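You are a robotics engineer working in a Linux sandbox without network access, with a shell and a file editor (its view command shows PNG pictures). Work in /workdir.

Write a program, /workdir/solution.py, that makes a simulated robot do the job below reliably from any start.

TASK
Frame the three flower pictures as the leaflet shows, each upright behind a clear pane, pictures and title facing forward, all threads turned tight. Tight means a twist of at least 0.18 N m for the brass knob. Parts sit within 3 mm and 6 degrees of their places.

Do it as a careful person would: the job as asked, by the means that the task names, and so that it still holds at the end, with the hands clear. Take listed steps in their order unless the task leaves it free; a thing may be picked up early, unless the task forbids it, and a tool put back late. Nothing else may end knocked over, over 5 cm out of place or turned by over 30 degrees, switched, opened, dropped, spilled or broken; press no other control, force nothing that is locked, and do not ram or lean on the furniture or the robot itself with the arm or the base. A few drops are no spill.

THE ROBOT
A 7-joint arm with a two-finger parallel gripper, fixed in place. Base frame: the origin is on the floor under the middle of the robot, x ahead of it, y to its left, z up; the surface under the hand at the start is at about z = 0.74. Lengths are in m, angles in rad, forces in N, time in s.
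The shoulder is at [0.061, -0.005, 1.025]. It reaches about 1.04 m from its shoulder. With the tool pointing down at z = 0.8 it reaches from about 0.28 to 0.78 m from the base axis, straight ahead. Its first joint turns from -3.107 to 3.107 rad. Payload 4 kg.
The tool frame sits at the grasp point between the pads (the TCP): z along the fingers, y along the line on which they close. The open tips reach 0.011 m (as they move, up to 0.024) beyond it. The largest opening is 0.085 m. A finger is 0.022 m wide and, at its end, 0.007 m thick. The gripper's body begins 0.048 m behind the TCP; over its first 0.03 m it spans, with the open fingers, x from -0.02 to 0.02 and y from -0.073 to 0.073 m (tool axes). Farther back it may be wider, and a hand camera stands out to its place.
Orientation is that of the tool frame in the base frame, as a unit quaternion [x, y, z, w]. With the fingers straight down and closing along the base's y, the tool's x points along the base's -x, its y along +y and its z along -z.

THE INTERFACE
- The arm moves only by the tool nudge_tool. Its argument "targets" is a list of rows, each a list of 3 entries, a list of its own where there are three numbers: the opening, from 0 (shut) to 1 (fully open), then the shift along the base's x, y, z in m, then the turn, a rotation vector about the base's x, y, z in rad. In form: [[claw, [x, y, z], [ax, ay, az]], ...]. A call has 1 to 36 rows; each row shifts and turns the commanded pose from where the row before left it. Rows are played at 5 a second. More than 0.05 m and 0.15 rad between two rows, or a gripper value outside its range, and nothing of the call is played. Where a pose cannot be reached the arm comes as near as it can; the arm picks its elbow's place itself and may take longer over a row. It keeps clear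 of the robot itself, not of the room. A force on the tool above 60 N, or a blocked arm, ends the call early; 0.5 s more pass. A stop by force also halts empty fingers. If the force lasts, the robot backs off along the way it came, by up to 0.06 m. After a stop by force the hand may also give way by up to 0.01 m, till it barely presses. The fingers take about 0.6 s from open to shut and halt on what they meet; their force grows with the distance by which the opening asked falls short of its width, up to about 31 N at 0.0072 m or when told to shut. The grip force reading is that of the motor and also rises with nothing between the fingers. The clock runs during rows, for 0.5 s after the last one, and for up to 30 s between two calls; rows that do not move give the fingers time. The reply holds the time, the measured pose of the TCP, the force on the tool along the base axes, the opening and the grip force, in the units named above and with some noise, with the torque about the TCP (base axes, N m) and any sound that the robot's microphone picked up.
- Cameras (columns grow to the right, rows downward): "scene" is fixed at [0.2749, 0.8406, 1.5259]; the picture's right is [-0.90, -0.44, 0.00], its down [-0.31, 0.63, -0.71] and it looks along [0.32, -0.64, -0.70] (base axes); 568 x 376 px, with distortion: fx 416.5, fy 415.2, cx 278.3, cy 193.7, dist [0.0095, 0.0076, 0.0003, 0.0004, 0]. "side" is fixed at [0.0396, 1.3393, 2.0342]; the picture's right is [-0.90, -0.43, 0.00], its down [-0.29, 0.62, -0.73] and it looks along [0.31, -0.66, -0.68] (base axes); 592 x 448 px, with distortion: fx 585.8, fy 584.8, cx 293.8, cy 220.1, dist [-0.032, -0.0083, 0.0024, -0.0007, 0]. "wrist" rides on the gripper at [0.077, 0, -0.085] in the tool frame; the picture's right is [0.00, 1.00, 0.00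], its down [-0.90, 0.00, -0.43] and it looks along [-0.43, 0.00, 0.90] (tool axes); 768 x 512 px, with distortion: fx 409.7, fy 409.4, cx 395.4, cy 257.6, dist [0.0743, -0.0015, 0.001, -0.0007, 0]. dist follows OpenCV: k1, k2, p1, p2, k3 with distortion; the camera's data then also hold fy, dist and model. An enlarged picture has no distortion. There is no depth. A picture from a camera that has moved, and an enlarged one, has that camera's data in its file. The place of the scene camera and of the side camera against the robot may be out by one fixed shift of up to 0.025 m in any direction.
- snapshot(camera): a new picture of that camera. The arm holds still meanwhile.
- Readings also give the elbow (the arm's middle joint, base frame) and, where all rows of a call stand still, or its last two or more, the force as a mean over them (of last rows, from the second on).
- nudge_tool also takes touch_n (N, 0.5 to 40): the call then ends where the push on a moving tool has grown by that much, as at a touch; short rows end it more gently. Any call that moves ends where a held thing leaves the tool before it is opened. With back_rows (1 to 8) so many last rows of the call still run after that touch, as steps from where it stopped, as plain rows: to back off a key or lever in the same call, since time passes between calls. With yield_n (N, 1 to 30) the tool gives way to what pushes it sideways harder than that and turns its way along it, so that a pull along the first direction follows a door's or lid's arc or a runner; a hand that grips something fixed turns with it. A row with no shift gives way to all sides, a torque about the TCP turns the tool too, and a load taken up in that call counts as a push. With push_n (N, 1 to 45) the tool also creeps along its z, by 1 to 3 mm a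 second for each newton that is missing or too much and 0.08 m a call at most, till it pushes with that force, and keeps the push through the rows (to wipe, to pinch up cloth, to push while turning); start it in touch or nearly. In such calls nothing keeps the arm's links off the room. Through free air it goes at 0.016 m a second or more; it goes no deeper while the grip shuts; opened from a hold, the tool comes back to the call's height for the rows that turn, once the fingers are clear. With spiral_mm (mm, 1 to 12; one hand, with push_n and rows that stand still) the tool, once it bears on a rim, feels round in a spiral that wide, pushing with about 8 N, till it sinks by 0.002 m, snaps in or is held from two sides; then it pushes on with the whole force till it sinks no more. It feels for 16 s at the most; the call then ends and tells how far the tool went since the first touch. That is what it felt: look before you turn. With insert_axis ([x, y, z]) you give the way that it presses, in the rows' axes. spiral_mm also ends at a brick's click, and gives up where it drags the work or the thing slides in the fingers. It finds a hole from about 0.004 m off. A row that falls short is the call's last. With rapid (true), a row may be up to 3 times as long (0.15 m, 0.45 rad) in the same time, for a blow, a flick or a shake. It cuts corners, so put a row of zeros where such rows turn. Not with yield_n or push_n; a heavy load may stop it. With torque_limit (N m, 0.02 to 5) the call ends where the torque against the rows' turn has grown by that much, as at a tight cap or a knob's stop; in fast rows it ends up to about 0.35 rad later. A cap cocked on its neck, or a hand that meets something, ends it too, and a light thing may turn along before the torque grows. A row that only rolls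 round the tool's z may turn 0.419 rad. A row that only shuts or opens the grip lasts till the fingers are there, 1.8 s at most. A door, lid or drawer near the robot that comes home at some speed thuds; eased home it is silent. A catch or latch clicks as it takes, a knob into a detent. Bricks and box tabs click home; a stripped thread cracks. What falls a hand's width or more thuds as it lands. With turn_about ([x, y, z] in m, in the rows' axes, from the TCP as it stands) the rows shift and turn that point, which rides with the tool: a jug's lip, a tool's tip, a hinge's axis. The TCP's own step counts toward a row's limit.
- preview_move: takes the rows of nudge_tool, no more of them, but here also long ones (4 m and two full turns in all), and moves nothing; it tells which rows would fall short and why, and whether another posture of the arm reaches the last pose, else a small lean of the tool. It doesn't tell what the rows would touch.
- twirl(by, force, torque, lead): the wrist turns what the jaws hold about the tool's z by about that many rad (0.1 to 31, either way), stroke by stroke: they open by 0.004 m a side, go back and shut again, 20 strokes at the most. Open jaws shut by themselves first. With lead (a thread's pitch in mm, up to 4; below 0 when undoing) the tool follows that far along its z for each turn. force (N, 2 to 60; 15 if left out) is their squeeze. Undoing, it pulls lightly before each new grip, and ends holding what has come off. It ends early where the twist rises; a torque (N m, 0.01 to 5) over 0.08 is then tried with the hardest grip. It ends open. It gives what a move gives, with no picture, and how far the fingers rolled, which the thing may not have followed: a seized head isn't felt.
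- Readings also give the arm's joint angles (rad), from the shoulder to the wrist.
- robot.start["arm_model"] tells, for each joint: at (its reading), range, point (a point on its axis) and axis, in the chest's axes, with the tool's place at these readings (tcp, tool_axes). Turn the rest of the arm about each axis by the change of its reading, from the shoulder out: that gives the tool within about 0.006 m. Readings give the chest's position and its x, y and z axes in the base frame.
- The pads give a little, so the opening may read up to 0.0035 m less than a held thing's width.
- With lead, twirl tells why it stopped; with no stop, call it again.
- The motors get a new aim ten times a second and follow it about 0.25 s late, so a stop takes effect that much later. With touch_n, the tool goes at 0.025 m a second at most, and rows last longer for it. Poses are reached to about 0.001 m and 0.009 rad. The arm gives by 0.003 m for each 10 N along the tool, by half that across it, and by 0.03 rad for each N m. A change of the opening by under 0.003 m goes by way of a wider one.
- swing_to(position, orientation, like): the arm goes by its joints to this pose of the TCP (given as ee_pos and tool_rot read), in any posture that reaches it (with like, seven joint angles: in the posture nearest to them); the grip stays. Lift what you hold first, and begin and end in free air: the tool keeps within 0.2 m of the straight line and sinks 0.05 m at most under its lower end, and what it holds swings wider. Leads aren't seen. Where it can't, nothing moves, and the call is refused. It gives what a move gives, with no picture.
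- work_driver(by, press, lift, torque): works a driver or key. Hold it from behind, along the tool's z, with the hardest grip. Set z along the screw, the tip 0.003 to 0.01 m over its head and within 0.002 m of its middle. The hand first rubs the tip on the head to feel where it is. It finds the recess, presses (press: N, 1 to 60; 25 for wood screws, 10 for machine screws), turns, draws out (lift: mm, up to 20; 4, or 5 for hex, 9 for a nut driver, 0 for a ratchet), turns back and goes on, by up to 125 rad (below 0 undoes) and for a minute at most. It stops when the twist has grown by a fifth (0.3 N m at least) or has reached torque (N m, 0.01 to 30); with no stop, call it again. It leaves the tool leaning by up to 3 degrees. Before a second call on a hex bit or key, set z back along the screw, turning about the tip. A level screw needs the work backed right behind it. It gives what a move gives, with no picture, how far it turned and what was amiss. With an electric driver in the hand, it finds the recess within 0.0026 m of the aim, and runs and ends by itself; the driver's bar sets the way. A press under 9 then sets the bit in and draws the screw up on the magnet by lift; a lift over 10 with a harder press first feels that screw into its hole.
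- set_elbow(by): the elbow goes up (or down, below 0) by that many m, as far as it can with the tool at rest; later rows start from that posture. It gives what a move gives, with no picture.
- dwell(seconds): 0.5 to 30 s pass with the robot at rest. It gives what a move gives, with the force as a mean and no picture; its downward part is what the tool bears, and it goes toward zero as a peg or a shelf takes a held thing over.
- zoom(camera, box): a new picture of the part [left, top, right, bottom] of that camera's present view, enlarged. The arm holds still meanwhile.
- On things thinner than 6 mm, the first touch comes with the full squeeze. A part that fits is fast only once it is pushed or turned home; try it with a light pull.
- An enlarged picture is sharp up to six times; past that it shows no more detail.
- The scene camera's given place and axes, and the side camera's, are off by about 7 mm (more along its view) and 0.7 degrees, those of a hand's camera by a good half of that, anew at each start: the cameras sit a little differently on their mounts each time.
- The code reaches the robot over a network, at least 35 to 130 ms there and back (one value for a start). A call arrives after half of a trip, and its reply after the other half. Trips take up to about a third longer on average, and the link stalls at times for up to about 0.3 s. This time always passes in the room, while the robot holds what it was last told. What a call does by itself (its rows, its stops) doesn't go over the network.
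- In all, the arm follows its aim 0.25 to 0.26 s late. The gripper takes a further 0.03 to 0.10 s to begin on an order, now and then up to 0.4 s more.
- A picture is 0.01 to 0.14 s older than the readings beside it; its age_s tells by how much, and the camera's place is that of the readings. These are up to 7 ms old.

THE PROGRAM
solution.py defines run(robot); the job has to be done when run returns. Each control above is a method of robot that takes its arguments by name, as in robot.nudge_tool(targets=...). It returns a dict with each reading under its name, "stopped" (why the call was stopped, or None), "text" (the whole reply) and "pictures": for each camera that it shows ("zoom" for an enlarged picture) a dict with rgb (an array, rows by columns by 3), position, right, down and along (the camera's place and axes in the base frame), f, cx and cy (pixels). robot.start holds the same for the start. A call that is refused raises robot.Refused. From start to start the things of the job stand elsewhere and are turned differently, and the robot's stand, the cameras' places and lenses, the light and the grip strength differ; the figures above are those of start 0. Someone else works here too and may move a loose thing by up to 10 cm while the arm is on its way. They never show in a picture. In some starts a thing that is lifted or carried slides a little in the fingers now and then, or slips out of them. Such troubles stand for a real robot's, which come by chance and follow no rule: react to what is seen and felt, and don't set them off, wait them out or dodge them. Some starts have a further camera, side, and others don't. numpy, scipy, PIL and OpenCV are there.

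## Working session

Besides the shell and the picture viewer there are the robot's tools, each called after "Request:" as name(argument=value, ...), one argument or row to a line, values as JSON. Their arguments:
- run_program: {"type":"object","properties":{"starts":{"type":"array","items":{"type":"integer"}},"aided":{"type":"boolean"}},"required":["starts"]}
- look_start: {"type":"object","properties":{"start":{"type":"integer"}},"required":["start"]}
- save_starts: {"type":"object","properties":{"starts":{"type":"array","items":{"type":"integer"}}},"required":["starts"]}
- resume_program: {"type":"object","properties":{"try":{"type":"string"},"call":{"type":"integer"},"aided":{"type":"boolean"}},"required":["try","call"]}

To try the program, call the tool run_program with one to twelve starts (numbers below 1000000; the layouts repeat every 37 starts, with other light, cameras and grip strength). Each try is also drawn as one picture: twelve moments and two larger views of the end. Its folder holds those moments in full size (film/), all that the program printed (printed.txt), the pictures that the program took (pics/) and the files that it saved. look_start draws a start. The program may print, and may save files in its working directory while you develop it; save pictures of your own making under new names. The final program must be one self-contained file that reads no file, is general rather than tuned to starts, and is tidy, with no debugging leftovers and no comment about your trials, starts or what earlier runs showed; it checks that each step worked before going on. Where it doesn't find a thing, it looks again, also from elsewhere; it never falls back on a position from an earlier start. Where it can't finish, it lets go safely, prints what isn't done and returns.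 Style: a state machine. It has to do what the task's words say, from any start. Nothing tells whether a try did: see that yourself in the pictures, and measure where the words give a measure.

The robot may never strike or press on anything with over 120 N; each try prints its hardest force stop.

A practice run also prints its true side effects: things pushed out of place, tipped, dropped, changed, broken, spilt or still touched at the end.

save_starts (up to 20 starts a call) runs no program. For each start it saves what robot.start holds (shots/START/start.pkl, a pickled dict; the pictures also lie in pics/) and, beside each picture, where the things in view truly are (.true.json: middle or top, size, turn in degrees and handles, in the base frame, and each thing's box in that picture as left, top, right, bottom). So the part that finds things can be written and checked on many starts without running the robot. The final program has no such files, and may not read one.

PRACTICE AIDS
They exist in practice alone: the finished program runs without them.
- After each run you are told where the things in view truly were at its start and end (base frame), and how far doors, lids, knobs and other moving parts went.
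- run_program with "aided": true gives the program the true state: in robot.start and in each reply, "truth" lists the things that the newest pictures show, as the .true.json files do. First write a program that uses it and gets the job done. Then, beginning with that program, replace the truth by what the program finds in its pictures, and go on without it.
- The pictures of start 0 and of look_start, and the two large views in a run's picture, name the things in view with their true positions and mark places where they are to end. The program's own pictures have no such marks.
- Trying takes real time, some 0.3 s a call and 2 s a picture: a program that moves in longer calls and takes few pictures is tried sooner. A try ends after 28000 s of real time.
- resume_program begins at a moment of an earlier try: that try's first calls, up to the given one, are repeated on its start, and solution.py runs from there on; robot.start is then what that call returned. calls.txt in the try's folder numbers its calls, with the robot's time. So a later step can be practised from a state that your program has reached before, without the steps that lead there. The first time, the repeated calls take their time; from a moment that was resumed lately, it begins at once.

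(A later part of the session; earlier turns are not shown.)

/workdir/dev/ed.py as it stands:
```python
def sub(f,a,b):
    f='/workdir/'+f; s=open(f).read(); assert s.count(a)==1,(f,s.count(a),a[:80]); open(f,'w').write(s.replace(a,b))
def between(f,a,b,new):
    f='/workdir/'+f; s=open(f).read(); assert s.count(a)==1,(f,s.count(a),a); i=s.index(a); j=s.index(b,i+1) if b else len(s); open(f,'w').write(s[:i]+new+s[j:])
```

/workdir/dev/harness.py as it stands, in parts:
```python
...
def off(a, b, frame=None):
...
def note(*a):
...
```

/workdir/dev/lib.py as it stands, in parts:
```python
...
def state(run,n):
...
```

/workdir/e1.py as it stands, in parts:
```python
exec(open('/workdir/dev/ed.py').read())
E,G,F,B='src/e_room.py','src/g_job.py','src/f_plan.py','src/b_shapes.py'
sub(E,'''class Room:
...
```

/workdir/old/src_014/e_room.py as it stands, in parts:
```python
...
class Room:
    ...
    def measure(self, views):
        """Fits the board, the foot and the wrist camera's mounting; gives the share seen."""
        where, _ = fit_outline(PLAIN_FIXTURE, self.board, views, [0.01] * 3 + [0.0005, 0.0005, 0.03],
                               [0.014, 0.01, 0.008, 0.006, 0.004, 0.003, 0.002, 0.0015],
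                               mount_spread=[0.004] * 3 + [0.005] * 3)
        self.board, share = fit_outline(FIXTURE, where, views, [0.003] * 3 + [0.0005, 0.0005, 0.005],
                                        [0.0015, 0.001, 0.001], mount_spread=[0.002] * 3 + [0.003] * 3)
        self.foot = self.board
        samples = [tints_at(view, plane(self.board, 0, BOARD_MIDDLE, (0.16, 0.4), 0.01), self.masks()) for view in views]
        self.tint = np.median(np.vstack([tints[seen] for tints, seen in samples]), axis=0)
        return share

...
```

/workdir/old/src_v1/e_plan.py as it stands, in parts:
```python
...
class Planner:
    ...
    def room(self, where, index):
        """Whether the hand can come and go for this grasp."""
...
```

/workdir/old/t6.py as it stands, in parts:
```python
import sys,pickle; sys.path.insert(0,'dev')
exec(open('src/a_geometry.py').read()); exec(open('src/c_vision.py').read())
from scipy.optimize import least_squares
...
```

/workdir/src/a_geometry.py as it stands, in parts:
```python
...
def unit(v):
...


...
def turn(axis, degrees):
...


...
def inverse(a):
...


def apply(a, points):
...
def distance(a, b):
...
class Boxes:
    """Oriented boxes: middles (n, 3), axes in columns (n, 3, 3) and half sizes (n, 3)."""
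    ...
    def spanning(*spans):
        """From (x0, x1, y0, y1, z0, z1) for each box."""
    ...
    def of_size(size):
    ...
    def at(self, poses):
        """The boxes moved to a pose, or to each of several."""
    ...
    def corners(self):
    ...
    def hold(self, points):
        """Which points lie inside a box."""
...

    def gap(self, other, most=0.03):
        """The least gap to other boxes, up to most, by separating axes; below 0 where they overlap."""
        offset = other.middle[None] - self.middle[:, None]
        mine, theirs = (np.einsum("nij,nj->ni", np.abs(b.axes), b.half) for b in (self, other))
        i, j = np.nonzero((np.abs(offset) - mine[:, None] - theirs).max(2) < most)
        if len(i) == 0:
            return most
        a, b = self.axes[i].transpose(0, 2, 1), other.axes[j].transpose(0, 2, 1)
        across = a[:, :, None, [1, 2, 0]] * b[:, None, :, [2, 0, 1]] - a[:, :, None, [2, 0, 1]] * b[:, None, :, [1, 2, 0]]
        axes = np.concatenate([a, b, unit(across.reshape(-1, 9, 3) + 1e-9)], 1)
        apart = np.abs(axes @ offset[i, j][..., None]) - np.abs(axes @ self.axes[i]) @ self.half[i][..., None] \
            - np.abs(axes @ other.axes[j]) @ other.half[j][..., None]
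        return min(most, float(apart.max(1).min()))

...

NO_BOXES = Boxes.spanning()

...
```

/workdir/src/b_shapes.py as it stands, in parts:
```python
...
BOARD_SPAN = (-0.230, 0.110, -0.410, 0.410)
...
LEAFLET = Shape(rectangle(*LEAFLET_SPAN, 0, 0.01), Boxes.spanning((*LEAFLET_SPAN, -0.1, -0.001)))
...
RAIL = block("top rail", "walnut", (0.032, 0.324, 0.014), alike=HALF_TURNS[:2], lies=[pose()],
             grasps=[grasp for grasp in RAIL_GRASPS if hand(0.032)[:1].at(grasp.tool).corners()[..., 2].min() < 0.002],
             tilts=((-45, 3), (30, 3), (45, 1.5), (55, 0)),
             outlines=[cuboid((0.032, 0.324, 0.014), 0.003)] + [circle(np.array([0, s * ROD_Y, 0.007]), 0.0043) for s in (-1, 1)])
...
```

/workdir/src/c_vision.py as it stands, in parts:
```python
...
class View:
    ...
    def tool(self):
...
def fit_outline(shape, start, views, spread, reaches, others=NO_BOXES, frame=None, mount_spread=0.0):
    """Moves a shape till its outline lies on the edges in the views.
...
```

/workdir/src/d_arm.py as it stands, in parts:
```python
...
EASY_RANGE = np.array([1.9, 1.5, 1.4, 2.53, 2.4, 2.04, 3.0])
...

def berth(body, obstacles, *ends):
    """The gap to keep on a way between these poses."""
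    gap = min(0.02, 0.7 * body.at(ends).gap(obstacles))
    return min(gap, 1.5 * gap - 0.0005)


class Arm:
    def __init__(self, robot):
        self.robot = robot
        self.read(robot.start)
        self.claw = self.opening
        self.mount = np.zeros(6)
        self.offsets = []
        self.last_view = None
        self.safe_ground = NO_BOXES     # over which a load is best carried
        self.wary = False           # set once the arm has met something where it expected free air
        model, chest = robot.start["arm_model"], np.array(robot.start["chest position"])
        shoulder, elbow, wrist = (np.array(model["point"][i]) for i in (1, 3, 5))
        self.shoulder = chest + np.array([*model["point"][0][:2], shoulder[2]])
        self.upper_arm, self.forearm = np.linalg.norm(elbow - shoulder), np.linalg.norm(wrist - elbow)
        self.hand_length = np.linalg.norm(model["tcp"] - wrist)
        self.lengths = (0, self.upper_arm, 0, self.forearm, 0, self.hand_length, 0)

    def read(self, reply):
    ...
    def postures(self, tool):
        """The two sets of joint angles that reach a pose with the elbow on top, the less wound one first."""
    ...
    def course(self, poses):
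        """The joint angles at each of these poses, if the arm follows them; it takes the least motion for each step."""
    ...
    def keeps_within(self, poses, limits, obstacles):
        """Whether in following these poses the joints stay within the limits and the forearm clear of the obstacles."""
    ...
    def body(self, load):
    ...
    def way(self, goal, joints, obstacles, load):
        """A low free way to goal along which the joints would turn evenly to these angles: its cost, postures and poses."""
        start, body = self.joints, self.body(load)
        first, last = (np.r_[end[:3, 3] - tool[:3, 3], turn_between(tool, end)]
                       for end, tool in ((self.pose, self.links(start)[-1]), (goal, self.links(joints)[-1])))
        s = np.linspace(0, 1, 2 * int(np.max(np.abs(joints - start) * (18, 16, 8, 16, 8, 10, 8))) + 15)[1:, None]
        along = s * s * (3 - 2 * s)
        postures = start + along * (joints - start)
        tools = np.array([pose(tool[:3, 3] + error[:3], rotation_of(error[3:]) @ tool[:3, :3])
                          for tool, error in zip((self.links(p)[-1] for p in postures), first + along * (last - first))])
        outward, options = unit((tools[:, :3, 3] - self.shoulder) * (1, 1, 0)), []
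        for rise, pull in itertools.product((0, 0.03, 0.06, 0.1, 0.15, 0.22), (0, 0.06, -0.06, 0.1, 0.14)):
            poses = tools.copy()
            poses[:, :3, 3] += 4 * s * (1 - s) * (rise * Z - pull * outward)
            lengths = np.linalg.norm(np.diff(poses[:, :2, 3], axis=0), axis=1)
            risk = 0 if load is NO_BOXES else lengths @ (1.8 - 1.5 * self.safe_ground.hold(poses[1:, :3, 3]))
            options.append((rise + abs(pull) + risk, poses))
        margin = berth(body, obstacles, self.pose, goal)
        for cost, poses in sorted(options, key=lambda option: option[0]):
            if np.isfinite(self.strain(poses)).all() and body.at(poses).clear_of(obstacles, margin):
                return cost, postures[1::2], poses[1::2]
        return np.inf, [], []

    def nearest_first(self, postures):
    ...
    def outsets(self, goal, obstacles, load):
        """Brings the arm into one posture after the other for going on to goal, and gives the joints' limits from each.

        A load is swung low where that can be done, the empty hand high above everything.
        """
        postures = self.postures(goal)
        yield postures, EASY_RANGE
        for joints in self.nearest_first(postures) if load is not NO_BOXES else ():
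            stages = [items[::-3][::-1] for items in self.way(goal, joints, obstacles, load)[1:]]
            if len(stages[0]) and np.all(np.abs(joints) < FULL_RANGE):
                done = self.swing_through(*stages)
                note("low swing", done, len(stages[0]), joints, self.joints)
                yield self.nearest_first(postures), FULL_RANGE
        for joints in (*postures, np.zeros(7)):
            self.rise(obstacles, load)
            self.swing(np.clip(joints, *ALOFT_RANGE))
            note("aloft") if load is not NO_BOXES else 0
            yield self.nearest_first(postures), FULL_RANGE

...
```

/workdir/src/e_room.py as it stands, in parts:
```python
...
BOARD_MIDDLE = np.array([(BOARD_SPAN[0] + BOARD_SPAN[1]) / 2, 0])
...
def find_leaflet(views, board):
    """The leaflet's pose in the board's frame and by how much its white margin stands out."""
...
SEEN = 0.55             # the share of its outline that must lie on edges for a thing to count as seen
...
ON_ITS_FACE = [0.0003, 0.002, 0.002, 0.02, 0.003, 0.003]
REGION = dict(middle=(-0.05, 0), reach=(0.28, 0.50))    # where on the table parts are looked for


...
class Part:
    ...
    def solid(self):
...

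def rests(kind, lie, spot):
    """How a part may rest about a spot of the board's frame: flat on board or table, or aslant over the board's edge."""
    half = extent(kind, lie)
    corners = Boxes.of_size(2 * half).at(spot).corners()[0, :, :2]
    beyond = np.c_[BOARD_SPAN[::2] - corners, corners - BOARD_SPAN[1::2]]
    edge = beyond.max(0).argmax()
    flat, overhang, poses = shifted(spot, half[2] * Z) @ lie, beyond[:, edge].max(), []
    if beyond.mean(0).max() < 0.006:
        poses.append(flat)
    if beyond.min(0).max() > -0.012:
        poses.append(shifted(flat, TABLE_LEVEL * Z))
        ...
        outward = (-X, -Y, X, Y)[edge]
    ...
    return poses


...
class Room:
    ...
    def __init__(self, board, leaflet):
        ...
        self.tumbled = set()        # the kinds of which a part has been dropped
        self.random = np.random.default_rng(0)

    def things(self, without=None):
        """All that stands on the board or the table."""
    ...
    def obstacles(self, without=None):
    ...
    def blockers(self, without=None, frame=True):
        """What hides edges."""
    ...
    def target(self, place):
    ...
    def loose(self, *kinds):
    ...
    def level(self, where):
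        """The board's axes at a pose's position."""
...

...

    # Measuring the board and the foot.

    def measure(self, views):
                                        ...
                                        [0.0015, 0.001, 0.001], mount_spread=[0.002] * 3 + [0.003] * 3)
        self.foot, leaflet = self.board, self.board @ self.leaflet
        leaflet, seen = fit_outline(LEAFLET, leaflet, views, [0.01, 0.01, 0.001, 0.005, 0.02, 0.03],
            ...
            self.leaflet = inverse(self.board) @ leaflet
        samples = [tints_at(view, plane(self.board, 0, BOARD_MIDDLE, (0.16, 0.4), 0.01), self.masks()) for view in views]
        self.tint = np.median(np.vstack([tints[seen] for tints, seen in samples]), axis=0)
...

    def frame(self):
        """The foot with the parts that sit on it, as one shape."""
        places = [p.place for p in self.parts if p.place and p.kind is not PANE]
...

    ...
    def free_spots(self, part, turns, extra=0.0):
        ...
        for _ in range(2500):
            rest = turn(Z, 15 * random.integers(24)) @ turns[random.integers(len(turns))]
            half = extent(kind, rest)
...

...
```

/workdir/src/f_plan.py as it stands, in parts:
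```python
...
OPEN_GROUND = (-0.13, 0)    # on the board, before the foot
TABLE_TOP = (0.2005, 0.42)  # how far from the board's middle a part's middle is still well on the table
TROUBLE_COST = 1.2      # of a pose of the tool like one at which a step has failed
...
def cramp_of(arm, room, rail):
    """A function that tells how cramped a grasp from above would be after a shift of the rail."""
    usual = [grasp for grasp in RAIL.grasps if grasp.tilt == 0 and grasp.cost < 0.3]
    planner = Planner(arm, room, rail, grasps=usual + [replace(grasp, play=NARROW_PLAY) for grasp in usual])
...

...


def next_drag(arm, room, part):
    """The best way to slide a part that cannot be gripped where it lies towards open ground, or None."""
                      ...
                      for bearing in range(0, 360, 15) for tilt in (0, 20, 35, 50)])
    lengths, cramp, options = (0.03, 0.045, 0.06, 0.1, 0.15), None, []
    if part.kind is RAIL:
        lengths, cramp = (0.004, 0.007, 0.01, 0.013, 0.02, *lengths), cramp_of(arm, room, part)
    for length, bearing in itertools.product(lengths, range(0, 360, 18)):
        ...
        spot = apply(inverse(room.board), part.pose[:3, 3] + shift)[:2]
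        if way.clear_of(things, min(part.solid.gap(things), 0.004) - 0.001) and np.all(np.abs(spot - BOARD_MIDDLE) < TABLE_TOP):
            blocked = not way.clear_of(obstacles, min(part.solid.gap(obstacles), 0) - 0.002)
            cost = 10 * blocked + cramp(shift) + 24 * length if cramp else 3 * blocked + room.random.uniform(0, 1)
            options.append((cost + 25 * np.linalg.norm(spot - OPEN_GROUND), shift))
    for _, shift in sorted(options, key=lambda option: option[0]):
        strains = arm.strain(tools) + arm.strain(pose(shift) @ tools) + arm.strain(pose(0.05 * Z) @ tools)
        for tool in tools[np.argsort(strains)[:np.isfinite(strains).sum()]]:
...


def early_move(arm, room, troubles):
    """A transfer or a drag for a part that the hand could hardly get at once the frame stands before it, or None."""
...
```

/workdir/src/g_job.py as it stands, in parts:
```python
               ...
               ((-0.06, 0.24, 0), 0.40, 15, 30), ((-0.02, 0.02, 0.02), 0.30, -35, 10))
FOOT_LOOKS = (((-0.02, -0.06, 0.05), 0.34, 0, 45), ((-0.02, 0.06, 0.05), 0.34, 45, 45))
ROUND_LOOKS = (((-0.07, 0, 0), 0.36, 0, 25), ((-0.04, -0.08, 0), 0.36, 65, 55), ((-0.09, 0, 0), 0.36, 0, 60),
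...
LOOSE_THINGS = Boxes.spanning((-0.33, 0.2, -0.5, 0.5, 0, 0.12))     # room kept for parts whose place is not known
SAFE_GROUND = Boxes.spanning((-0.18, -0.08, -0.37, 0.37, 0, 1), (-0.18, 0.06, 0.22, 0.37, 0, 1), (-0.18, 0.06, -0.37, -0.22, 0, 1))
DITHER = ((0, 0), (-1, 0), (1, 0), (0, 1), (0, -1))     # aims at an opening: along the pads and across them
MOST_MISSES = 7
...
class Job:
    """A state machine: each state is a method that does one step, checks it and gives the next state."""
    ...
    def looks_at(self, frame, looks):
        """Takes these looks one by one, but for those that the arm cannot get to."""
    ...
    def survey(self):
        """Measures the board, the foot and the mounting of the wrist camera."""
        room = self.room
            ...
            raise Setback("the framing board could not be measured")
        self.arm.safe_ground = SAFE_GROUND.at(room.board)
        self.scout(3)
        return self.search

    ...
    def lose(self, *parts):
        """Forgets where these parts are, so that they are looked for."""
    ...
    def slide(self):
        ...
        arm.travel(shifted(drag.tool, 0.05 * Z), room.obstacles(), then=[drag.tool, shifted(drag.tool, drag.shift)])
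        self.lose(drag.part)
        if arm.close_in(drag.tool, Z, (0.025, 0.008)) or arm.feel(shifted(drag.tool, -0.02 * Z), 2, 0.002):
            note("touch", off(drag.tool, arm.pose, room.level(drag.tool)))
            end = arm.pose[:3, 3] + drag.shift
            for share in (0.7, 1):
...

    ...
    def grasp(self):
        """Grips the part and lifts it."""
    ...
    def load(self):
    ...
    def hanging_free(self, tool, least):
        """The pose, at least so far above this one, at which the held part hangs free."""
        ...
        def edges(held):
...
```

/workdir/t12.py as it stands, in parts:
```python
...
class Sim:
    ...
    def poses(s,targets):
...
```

```bash
cd /workdir && cat dev/fake.py | head -40; cat t16.py; cat > e6.py <<'EOF'
exec(open('/workdir/dev/ed.py').read())
f='src/a_geometry.py'
between(f,'    def gap(self, other, most=0.03):','NO_BOXES =','''    def gaps(self, other, most=0.03):
        """The gap to each of the other boxes, up to most, by separating axes; below 0 where they overlap."""
        offset, gaps = other.middle[None] - self.middle[:, None], np.full(len(other.middle), float(most))
        mine, theirs = (np.einsum("nij,nj->ni", np.abs(b.axes), b.half) for b in (self, other))
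        i, j = np.nonzero((np.abs(offset) - mine[:, None] - theirs).max(2) < most)
        if len(i):
            a, b = self.axes[i].transpose(0, 2, 1), other.axes[j].transpose(0, 2, 1)
            across = a[:, :, None, [1, 2, 0]] * b[:, None, :, [2, 0, 1]] - a[:, :, None, [2, 0, 1]] * b[:, None, :, [1, 2, 0]]
            axes = np.concatenate([a, b, unit(across.reshape(-1, 9, 3) + 1e-9)], 1)
            apart = np.abs(axes @ offset[i, j][..., None]) - np.abs(axes @ self.axes[i]) @ self.half[i][..., None] \\
                - np.abs(axes @ other.axes[j]) @ other.half[j][..., None]
            np.minimum.at(gaps, j, apart.max((1, 2)))
        return gaps

    def gap(self, other, most=0.03):
        return self.gaps(other, most).min(initial=most)

    def clear_of(self, other, margin):
        """The margin is one for all the other boxes, or one for each."""
        return bool(np.all(self.gaps(other, np.max(margin, initial=-1.0)) >= margin))


''')
f='src/d_arm.py'
between(f,'def berth(','class Arm:','''def berth(body, obstacles, *ends):
    """The gap to keep from each obstacle on a way between these poses; less where one of them is closer already."""
    gaps = body.at(ends).gaps(obstacles)
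    return np.where(gaps > 0.008, 0.7 * np.clip(gaps.min(initial=0.03), 0.008, 0.028), gaps - 0.3 * np.abs(gaps) - 0.0005)


''')
sub(f,"        self.safe_ground = NO_BOXES     # over which a load is best carried\n","        self.hazard = None          # a function that tells how bad it would be for a load to fall from some points\n")
sub(f,"(0, 0.06, -0.06, 0.1, 0.14)):","(0, 0.06, -0.06, 0.1, -0.11, 0.14, -0.17)):")
sub(f,"lengths @ (1.8 - 1.5 * self.safe_ground.hold(poses[1:, :3, 3]))","lengths @ self.hazard(poses[1:, :3, 3])")
sub(f,'''        for joints in self.nearest_first(postures) if load is not NO_BOXES else ():
''','''        for joints in sorted(postures, key=lambda p: self.way(goal, p, obstacles, load)[0]) if load is not NO_BOXES else ():
''')
f='src/g_job.py'
sub(f,"        self.arm.safe_ground = SAFE_GROUND.at(room.board)\n","        self.arm.hazard = room.hazard\n")
L="SAFE_GROUND = Boxes.spanning((-0.18, -0.08, -0.37, 0.37, 0, 1), (-0.18, 0.06, 0.22, 0.37, 0, 1), (-0.18, 0.06, -0.37, -0.22, 0, 1))\n"
sub(f,L,"")
sub(f,'''        self.lose(drag.part)
''','''        self.lose(drag.part)
        room.drags.append(drag)
        self.foot_in_doubt = True
''')
f='src/e_room.py'
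sub(f,"# where on the table parts are looked for\n","# where on the table parts are looked for\n"+L)
sub(f,'''        self.random = np.random.default_rng(0)

    def things''','''        self.drags = []             # those that have been tried
        self.random = np.random.default_rng(0)

    def things''')
sub(f,'''    # Measuring the board and the foot.
''','''    def hazard(self, points):
        """How bad it would be for a load to fall from these points: least over open ground, worst beyond the board."""
        local = apply(inverse(self.board), points)
        return 1.8 - 1.5 * SAFE_GROUND.hold(local) + 100 * beyond_board(local[:, :2]).max(1).clip(0)

    # Measuring the board and the foot.
''')
sub(f,'''def rests(kind, lie, spot):''','''def beyond_board(points):
    """How far each point of the board's plane lies beyond each of its four edges."""
    return np.c_[BOARD_SPAN[::2] - points, points - BOARD_SPAN[1::2]]


def rests(kind, lie, spot):''')
sub(f,'''    corners = Boxes.of_size(2 * half).at(spot).corners()[0, :, :2]
    beyond = np.c_[BOARD_SPAN[::2] - corners, corners - BOARD_SPAN[1::2]]
''','''    beyond = beyond_board(Boxes.of_size(2 * half).at(spot).corners()[0, :, :2])
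''')
sub(f,"turn(Z, 15 * random.integers(24)) @ turns","turn(Z, random.choice((15, 90)) * random.integers(24)) @ turns")
f='src/f_plan.py'
sub(f,"if grasp.tilt == 0 and grasp.cost < 0.3]","if grasp.tilt in (-10, 0, 10) and grasp.cost < 0.6]")
sub(f,'''    lengths, cramp, options =''','''    futile = [unit(drag.shift) for drag in room.drags if distance(drag.part.pose, part.pose) < 0.003]
    lengths, cramp, options =''')
sub(f,"(0.004, 0.007, 0.01, 0.013, 0.02, *lengths)","(0.004, 0.007, 0.01, 0.013, 0.016, 0.02, *lengths)")
sub(f,'''            blocked = not way.clear_of(obstacles, min(part.solid.gap(obstacles), 0) - 0.002)
            cost = 10 * blocked + cramp(shift) + 24 * length if cramp else 3 * blocked + room.random.uniform(0, 1)
            options.append((cost + 25 * np.linalg.norm(spot - OPEN_GROUND), shift))
''','''            blocked = not way.clear_of(obstacles, min(part.solid.gap(obstacles), 0) - 0.002)
            cost = 10 * (blocked or climb[2] > 0.002) + cramp(shift) + 24 * length if cramp else 3 * blocked + room.random.uniform(0, 1)
            cost += 6 * sum(direction @ unit(shift) > 0.7 for direction in futile)
            options.append((cost + 25 * np.linalg.norm(spot - OPEN_GROUND), shift))
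''')
sub(f,"TABLE_TOP = (0.2005, 0.42)  # how far from the board's middle a part's middle is still well on the table","TABLE_RIM = (0.0305, 0.01, 0.05, 0.01)  # how far beyond each of the board's edges a part's middle is still well on the table")
sub(f,"np.all(np.abs(spot - BOARD_MIDDLE) < TABLE_TOP)","np.all(beyond_board(spot[None]) < TABLE_RIM)")
EOF
python e6.py && grep -n "safe_ground\|\.gap(.*,.*)" src/*.py | cut -c1-160
```

```text
# kinematic stand-in robot: no physics, for catching plain bugs offline
class Fake:
    class Refused(Exception): pass
    def __init__(s,st,T):
        s.start=dict(st,truth=T); s.T=T; s.p=pose(st['ee_pos'],Rotation.from_quat(st['tool_rot']).as_matrix()); s.t=0; s.o=.085
    def reply(s,**k): return dict(dict(stopped=None,text='',time=s.t,ee_pos=s.p[:3,3].copy(),tool_rot=Rotation.from_matrix(s.p[:3,:3]).as_quat(),opening=s.o,grasp_force=0,wrist_force=[0,0,0],torque=[0,0,0],truth=s.T,elbow=[0,0,1.4]),**{'joint angles':[0]*7},**k)
    def nudge_tool(s,targets,**k):
        assert len(targets)<=36
        for c,d,w in targets:
            assert np.linalg.norm(d)<=.05 and np.linalg.norm(w)<=.42
            s.p=pose(s.p[:3,3]+d,rotation_of(w)@s.p[:3,:3]); s.o=c*.085; s.t+=.2
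        s.t+=.6; return s.reply()
    def preview_move(s,targets): return dict(text='every row is in reach')
    def swing_to(s,position,orientation,like): s.p=pose(position,Rotation.from_quat(orientation).as_matrix()); s.t+=8; return s.reply()
    def snapshot(s,camera):
        c=s.p@CAMERA; return s.reply(pictures={camera:dict(s.start['pictures']['wrist'],rgb=np.zeros((512,768,3),np.uint8),position=c[:3,3],right=c[:3,0],down=c[:3,1],along=c[:3,2])})
exec(open('/workdir/dev/lib.py').read())
class R: pass
for s in map(int,sys.argv[1:]):
    st,T=shot(s); r=R(); r.start=st; arm=Arm(r); F=true_fixture(T)
    vs=[View(st['pictures']['scene'],np.zeros(6))]
    room=Room(F,find_leaflet(vs,F)[1]); room.parts=true_parts(T,F); t0=time.time(); out=[]
    if room.missing(): print(s,'missing',[k.name for k in room.missing()])
    for place in PLACES:
        if not room.loose(place.kind): continue
        for it in range(5):
            e=early_move(arm,room,[]) if place is PLACES[0] else None
            t=e or next_transfer(arm,room,place,[])
            if t is None: out.append('NONE '+place.kind.name+str([apply(inverse(F),p.pose[:3,3]) for p in room.loose(place.kind)])); p=room.loose(place.kind)[0]; p.pose,p.place=room.target(place),place; break
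            out.append(('E:' if e else '' if t.place else 'r:')+t.part.kind.name.split()[-1][:4]+f'{t.grasp.tilt}/{t.cost:.1f}'+(str((inverse(F)@t.pick)[:3,1:].T.round(3)).replace('\n','') if e else '')+('N' if t.grasp.play<.01 else '')+(str(apply(inverse(F),t.target[:3,3])[:2]) if e else ''))
            t.part.pose,t.part.place=t.target,t.place
            if t.place: break
    print(s,f'{time.time()-t0:.0f}s',' '.join(out),flush=True)
src/f_plan.py:259:        if way.clear_of(things, min(part.solid.gap(things), 0.004) - 0.001) and np.all(beyond_board(spot[None]) < TABLE_RIM):
src/f_plan.py:260:            blocked = not way.clear_of(obstacles, min(part.solid.gap(obstacles), 0) - 0.002)
```

```bash
cd /workdir && cat > e7.py <<'EOF'
exec(open('/workdir/dev/ed.py').read())
sub('src/d_arm.py','''    return np.where(gaps > 0.008, 0.7 * np.clip(gaps.min(initial=0.03), 0.008, 0.028), gaps - 0.3 * np.abs(gaps) - 0.0005)
''','''    close = gaps < 0.008
    return np.where(close, gaps - 0.3 * np.abs(gaps) - 0.0005, 0.7 * gaps[~close].min(initial=0.028))
''')
f='src/e_room.py'
between(f,'        self.foot, leaflet = self.board, self.board @ self.leaflet','        samples = [tints_at','''        self.foot = self.board
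''')
sub(f,'''    def frame(self):
''','''    def measure_leaflet(self, views):
        """Fits the leaflet where it was seen from afar, or else where these views suggest; tells whether that worked."""
        for anew in (False, True):
            start = self.board @ (find_leaflet(views, self.board)[1] if anew else self.leaflet)
            where, share = fit_outline(LEAFLET, start, views, [0.01, 0.01, 0.001, 0.005, 0.02, 0.03],
                                       [0.014, 0.01, 0.006, 0.004, 0.003, 0.002], self.blockers(), self.level(start))
            note("leaflet", anew, share, off(start, where, self.level(where)), apply(inverse(self.board), where[:3, 3]))
            if share > SEEN:
                self.leaflet = inverse(self.board) @ where
                return True
        return False

    def frame(self):
''')
f='src/g_job.py'
sub(f,'''        self.arm.hazard = room.hazard
''','''        if not room.measure_leaflet(self.views):
            self.views += self.looks_at(room.board, LEAFLET_LOOKS)
            room.measure_leaflet(self.views)
        self.arm.hazard = room.hazard
''')
sub(f,'''"""Measures the board, the foot and the mounting of the wrist camera."""''','''"""Measures the board, the foot, the leaflet and the mounting of the wrist camera."""''')
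sub(f,'''FOOT_LOOKS =''','''LEAFLET_LOOKS = (((0.14, -0.05, 0.05), 0.48, 0, 60), ((0.14, 0.1, 0.05), 0.48, 15, 60))
FOOT_LOOKS =''')
EOF
python e7.py; cat > t91.py <<'EOF'
exec(open('dev/lib.py').read())
QUIET=1
for run,k in pickle.load(open('dev/offtable.pkl','rb')):
    S=state(run,k); J=Job.__new__(Job); J.__dict__.update(S); arm,room,t=J.arm,J.room,J.transfer; arm.hazard=room.hazard
    goal=J.hanging_free(t.target@inverse(J.held),t.entry+.02); ob=room.obstacles(t.part); out=[]; t0=time.time()
    for j in [arm.course([goal])[0],*arm.postures(goal)]:
        c,_,w=arm.way(goal,j,ob,J.load)
        out.append(f'{c:.1f}/{beyond_board(apply(inverse(room.board),w[:,:3,3])[:,:2]).max():.3f}/{int(arm.keeps_within(w,EASY_RANGE,ob))}' if len(w) else '-')
    print(run,k,t.part.kind.name,out,f'{time.time()-t0:.1f}s')
for n in (36,60,74):
    S=state('028_start53',n); r=S['room']; r.drags=[]; t0=time.time(); m=early_move(S['arm'],r,[]); print(n,type(m).__name__,m.shift if isinstance(m,Drag) else m and m.cost,f'{time.time()-t0:.0f}s')
    for i in range(3):
        t0=time.time(); d=next_drag(S['arm'],r,r.loose(RAIL)[0]); r.drags.append(d); print('   ',d.shift,d.tool[:3,2],f'{time.time()-t0:.0f}s')
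EOF
python t91.py
```

```text
024_start16 74 top rail ['-', '-', '-'] 0.3s
024_start16 222 post ['-', '2.0/0.068/0', '0.5/-0.024/0'] 0.3s
024_start21 205 post ['0.2/-0.033/1', '1.1/-0.047/1', '0.2/-0.031/1'] 0.1s
024_start22 146 post ['-', '1.5/0.054/1', '0.9/-0.012/1'] 0.3s
026_start26 126 post ['-', '1.5/0.070/1', '0.3/-0.026/0'] 0.1s
026_start26 168 post ['-', '1.3/0.066/1', '0.3/-0.026/0'] 0.3s
026_start29 157 post ['-', '0.9/0.015/1', '1.0/-0.016/0'] 0.3s
026_start31 111 post ['0.2/-0.063/0', '1.3/0.037/0', '0.2/-0.063/0'] 0.1s
026_start33 97 post ['-', '0.8/0.029/1', '0.5/-0.026/0'] 0.3s
026_start33 148 post ['-', '0.6/-0.002/1', '0.5/-0.021/0'] 0.3s
028_start53 644 fern picture ['-', '-', '2.6/0.117/0'] 0.6s
028_start57 541 title plate ['0.1/-0.046/1', '4.5/0.147/1', '0.1/-0.046/1'] 0.1s
028_start69 150 post ['-', '1.3/0.064/1', '0.3/-0.026/0'] 0.3s
36 Drag [ 0.019 -0.006 -0.   ] 2s
    [ 0.019 -0.006 -0.   ] [ 0.342  0.    -0.94 ] 1s
    [0.018 0.024 0.   ] [ 0.342  0.    -0.94 ] 1s
    [ 0.019 -0.057 -0.   ] [ 0.342  0.    -0.94 ] 1s
60 Drag [-0.045 -0.    -0.   ] 3s
    [-0.045 -0.    -0.   ] [ 0.296  0.171 -0.94 ] 1s
    [-0.001 -0.004 -0.   ] [ 0.342  0.    -0.94 ] 1s
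    [-0.001  0.004  0.   ] [ 0.342  0.    -0.94 ] 1s
74 Drag [-0.045 -0.    -0.   ] 3s
    [-0.045 -0.    -0.   ] [ 0.296  0.171 -0.94 ] 1s
    [-0.002 -0.003 -0.   ] [ 0.342  0.    -0.94 ] 1s
    [-0.002  0.003  0.   ] [ 0.342  0.    -0.94 ] 1s
```

```bash
cd /workdir && wc -l src/*.py && ls && ls dev && cat build.py
```

```text
   183 src/a_geometry.py
   230 src/b_shapes.py
   275 src/c_vision.py
   289 src/d_arm.py
   561 src/e_room.py
   344 src/f_plan.py
   693 src/g_job.py
  2575 total
build.py
dev
e1.py
e2.py
e3.py
e4.py
e5.py
e6.py
e7.py
ev.sh
old
pics
runs
seg.sh
shots
show.sh
solution.py
src
start0
t1.py
t10.py
t11.py
t12.py
t13.py
t14.py
t15.py
t16.py
t17.py
t18.py
t19.py
t2.py
t20.py
t21.py
t22.py
t23.py
t24.py
t25.py
t26.py
t27.py
t28.py
t29.py
t3.py
t30.py
t31.py
t32.py
t33.py
t34.py
t35.py
t36.py
t37.py
t38.py
t39.py
t4.py
t40.py
t41.py
t42.py
t43.py
t44.py
t45.py
t46.py
t47.py
t48.py
t49.py
t5.py
t50.py
t51.py
t52.py
t53.py
t54.py
t55.py
t56.py
t57.py
t58.py
t59.py
t6.py
t60.py
t61.py
t62.py
t63.py
t64.py
t65.py
t66.py
t67.py
t68.py
t69.py
t7.py
t70.py
t71.py
t72.py
t73.py
t74.py
t75.py
t76.py
t77.py
t78.py
t79.py
t8.py
t80.py
t81.py
t82.py
t83.py
t84.py
t85.py
t86.py
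t87.py
t88.py
t89.py
t9.py
t90.py
t91.py
C1.pkl
C16.pkl
C3.pkl
C5.pkl
S4.pkl
S5.pkl
aim.py
align_rows.pkl
base.py
cands0.pkl
cands1.pkl
dls.py
drops.py
e1.py
e2.py
e3.py
e4.py
ed.py
exp_swing.py
fake.py
fallen_cases.pkl
fit1.pkl
geo.py
harness.py
k1.py
k2.py
lib.py
m0.npy
mont.py
offtable.pkl
pc.py
run1.py
run2.py
truth.py
x1.py
import glob,sys
s=''.join(open(f).read() for f in sorted(glob.glob('/workdir/src/*.py')))
for a in sys.argv[1:]:
    s+='\n'+(open(a).read() if a.endswith('.py') else a)+'\n'
open('/workdir/solution.py','w').write(s.rstrip()+'\n')
```

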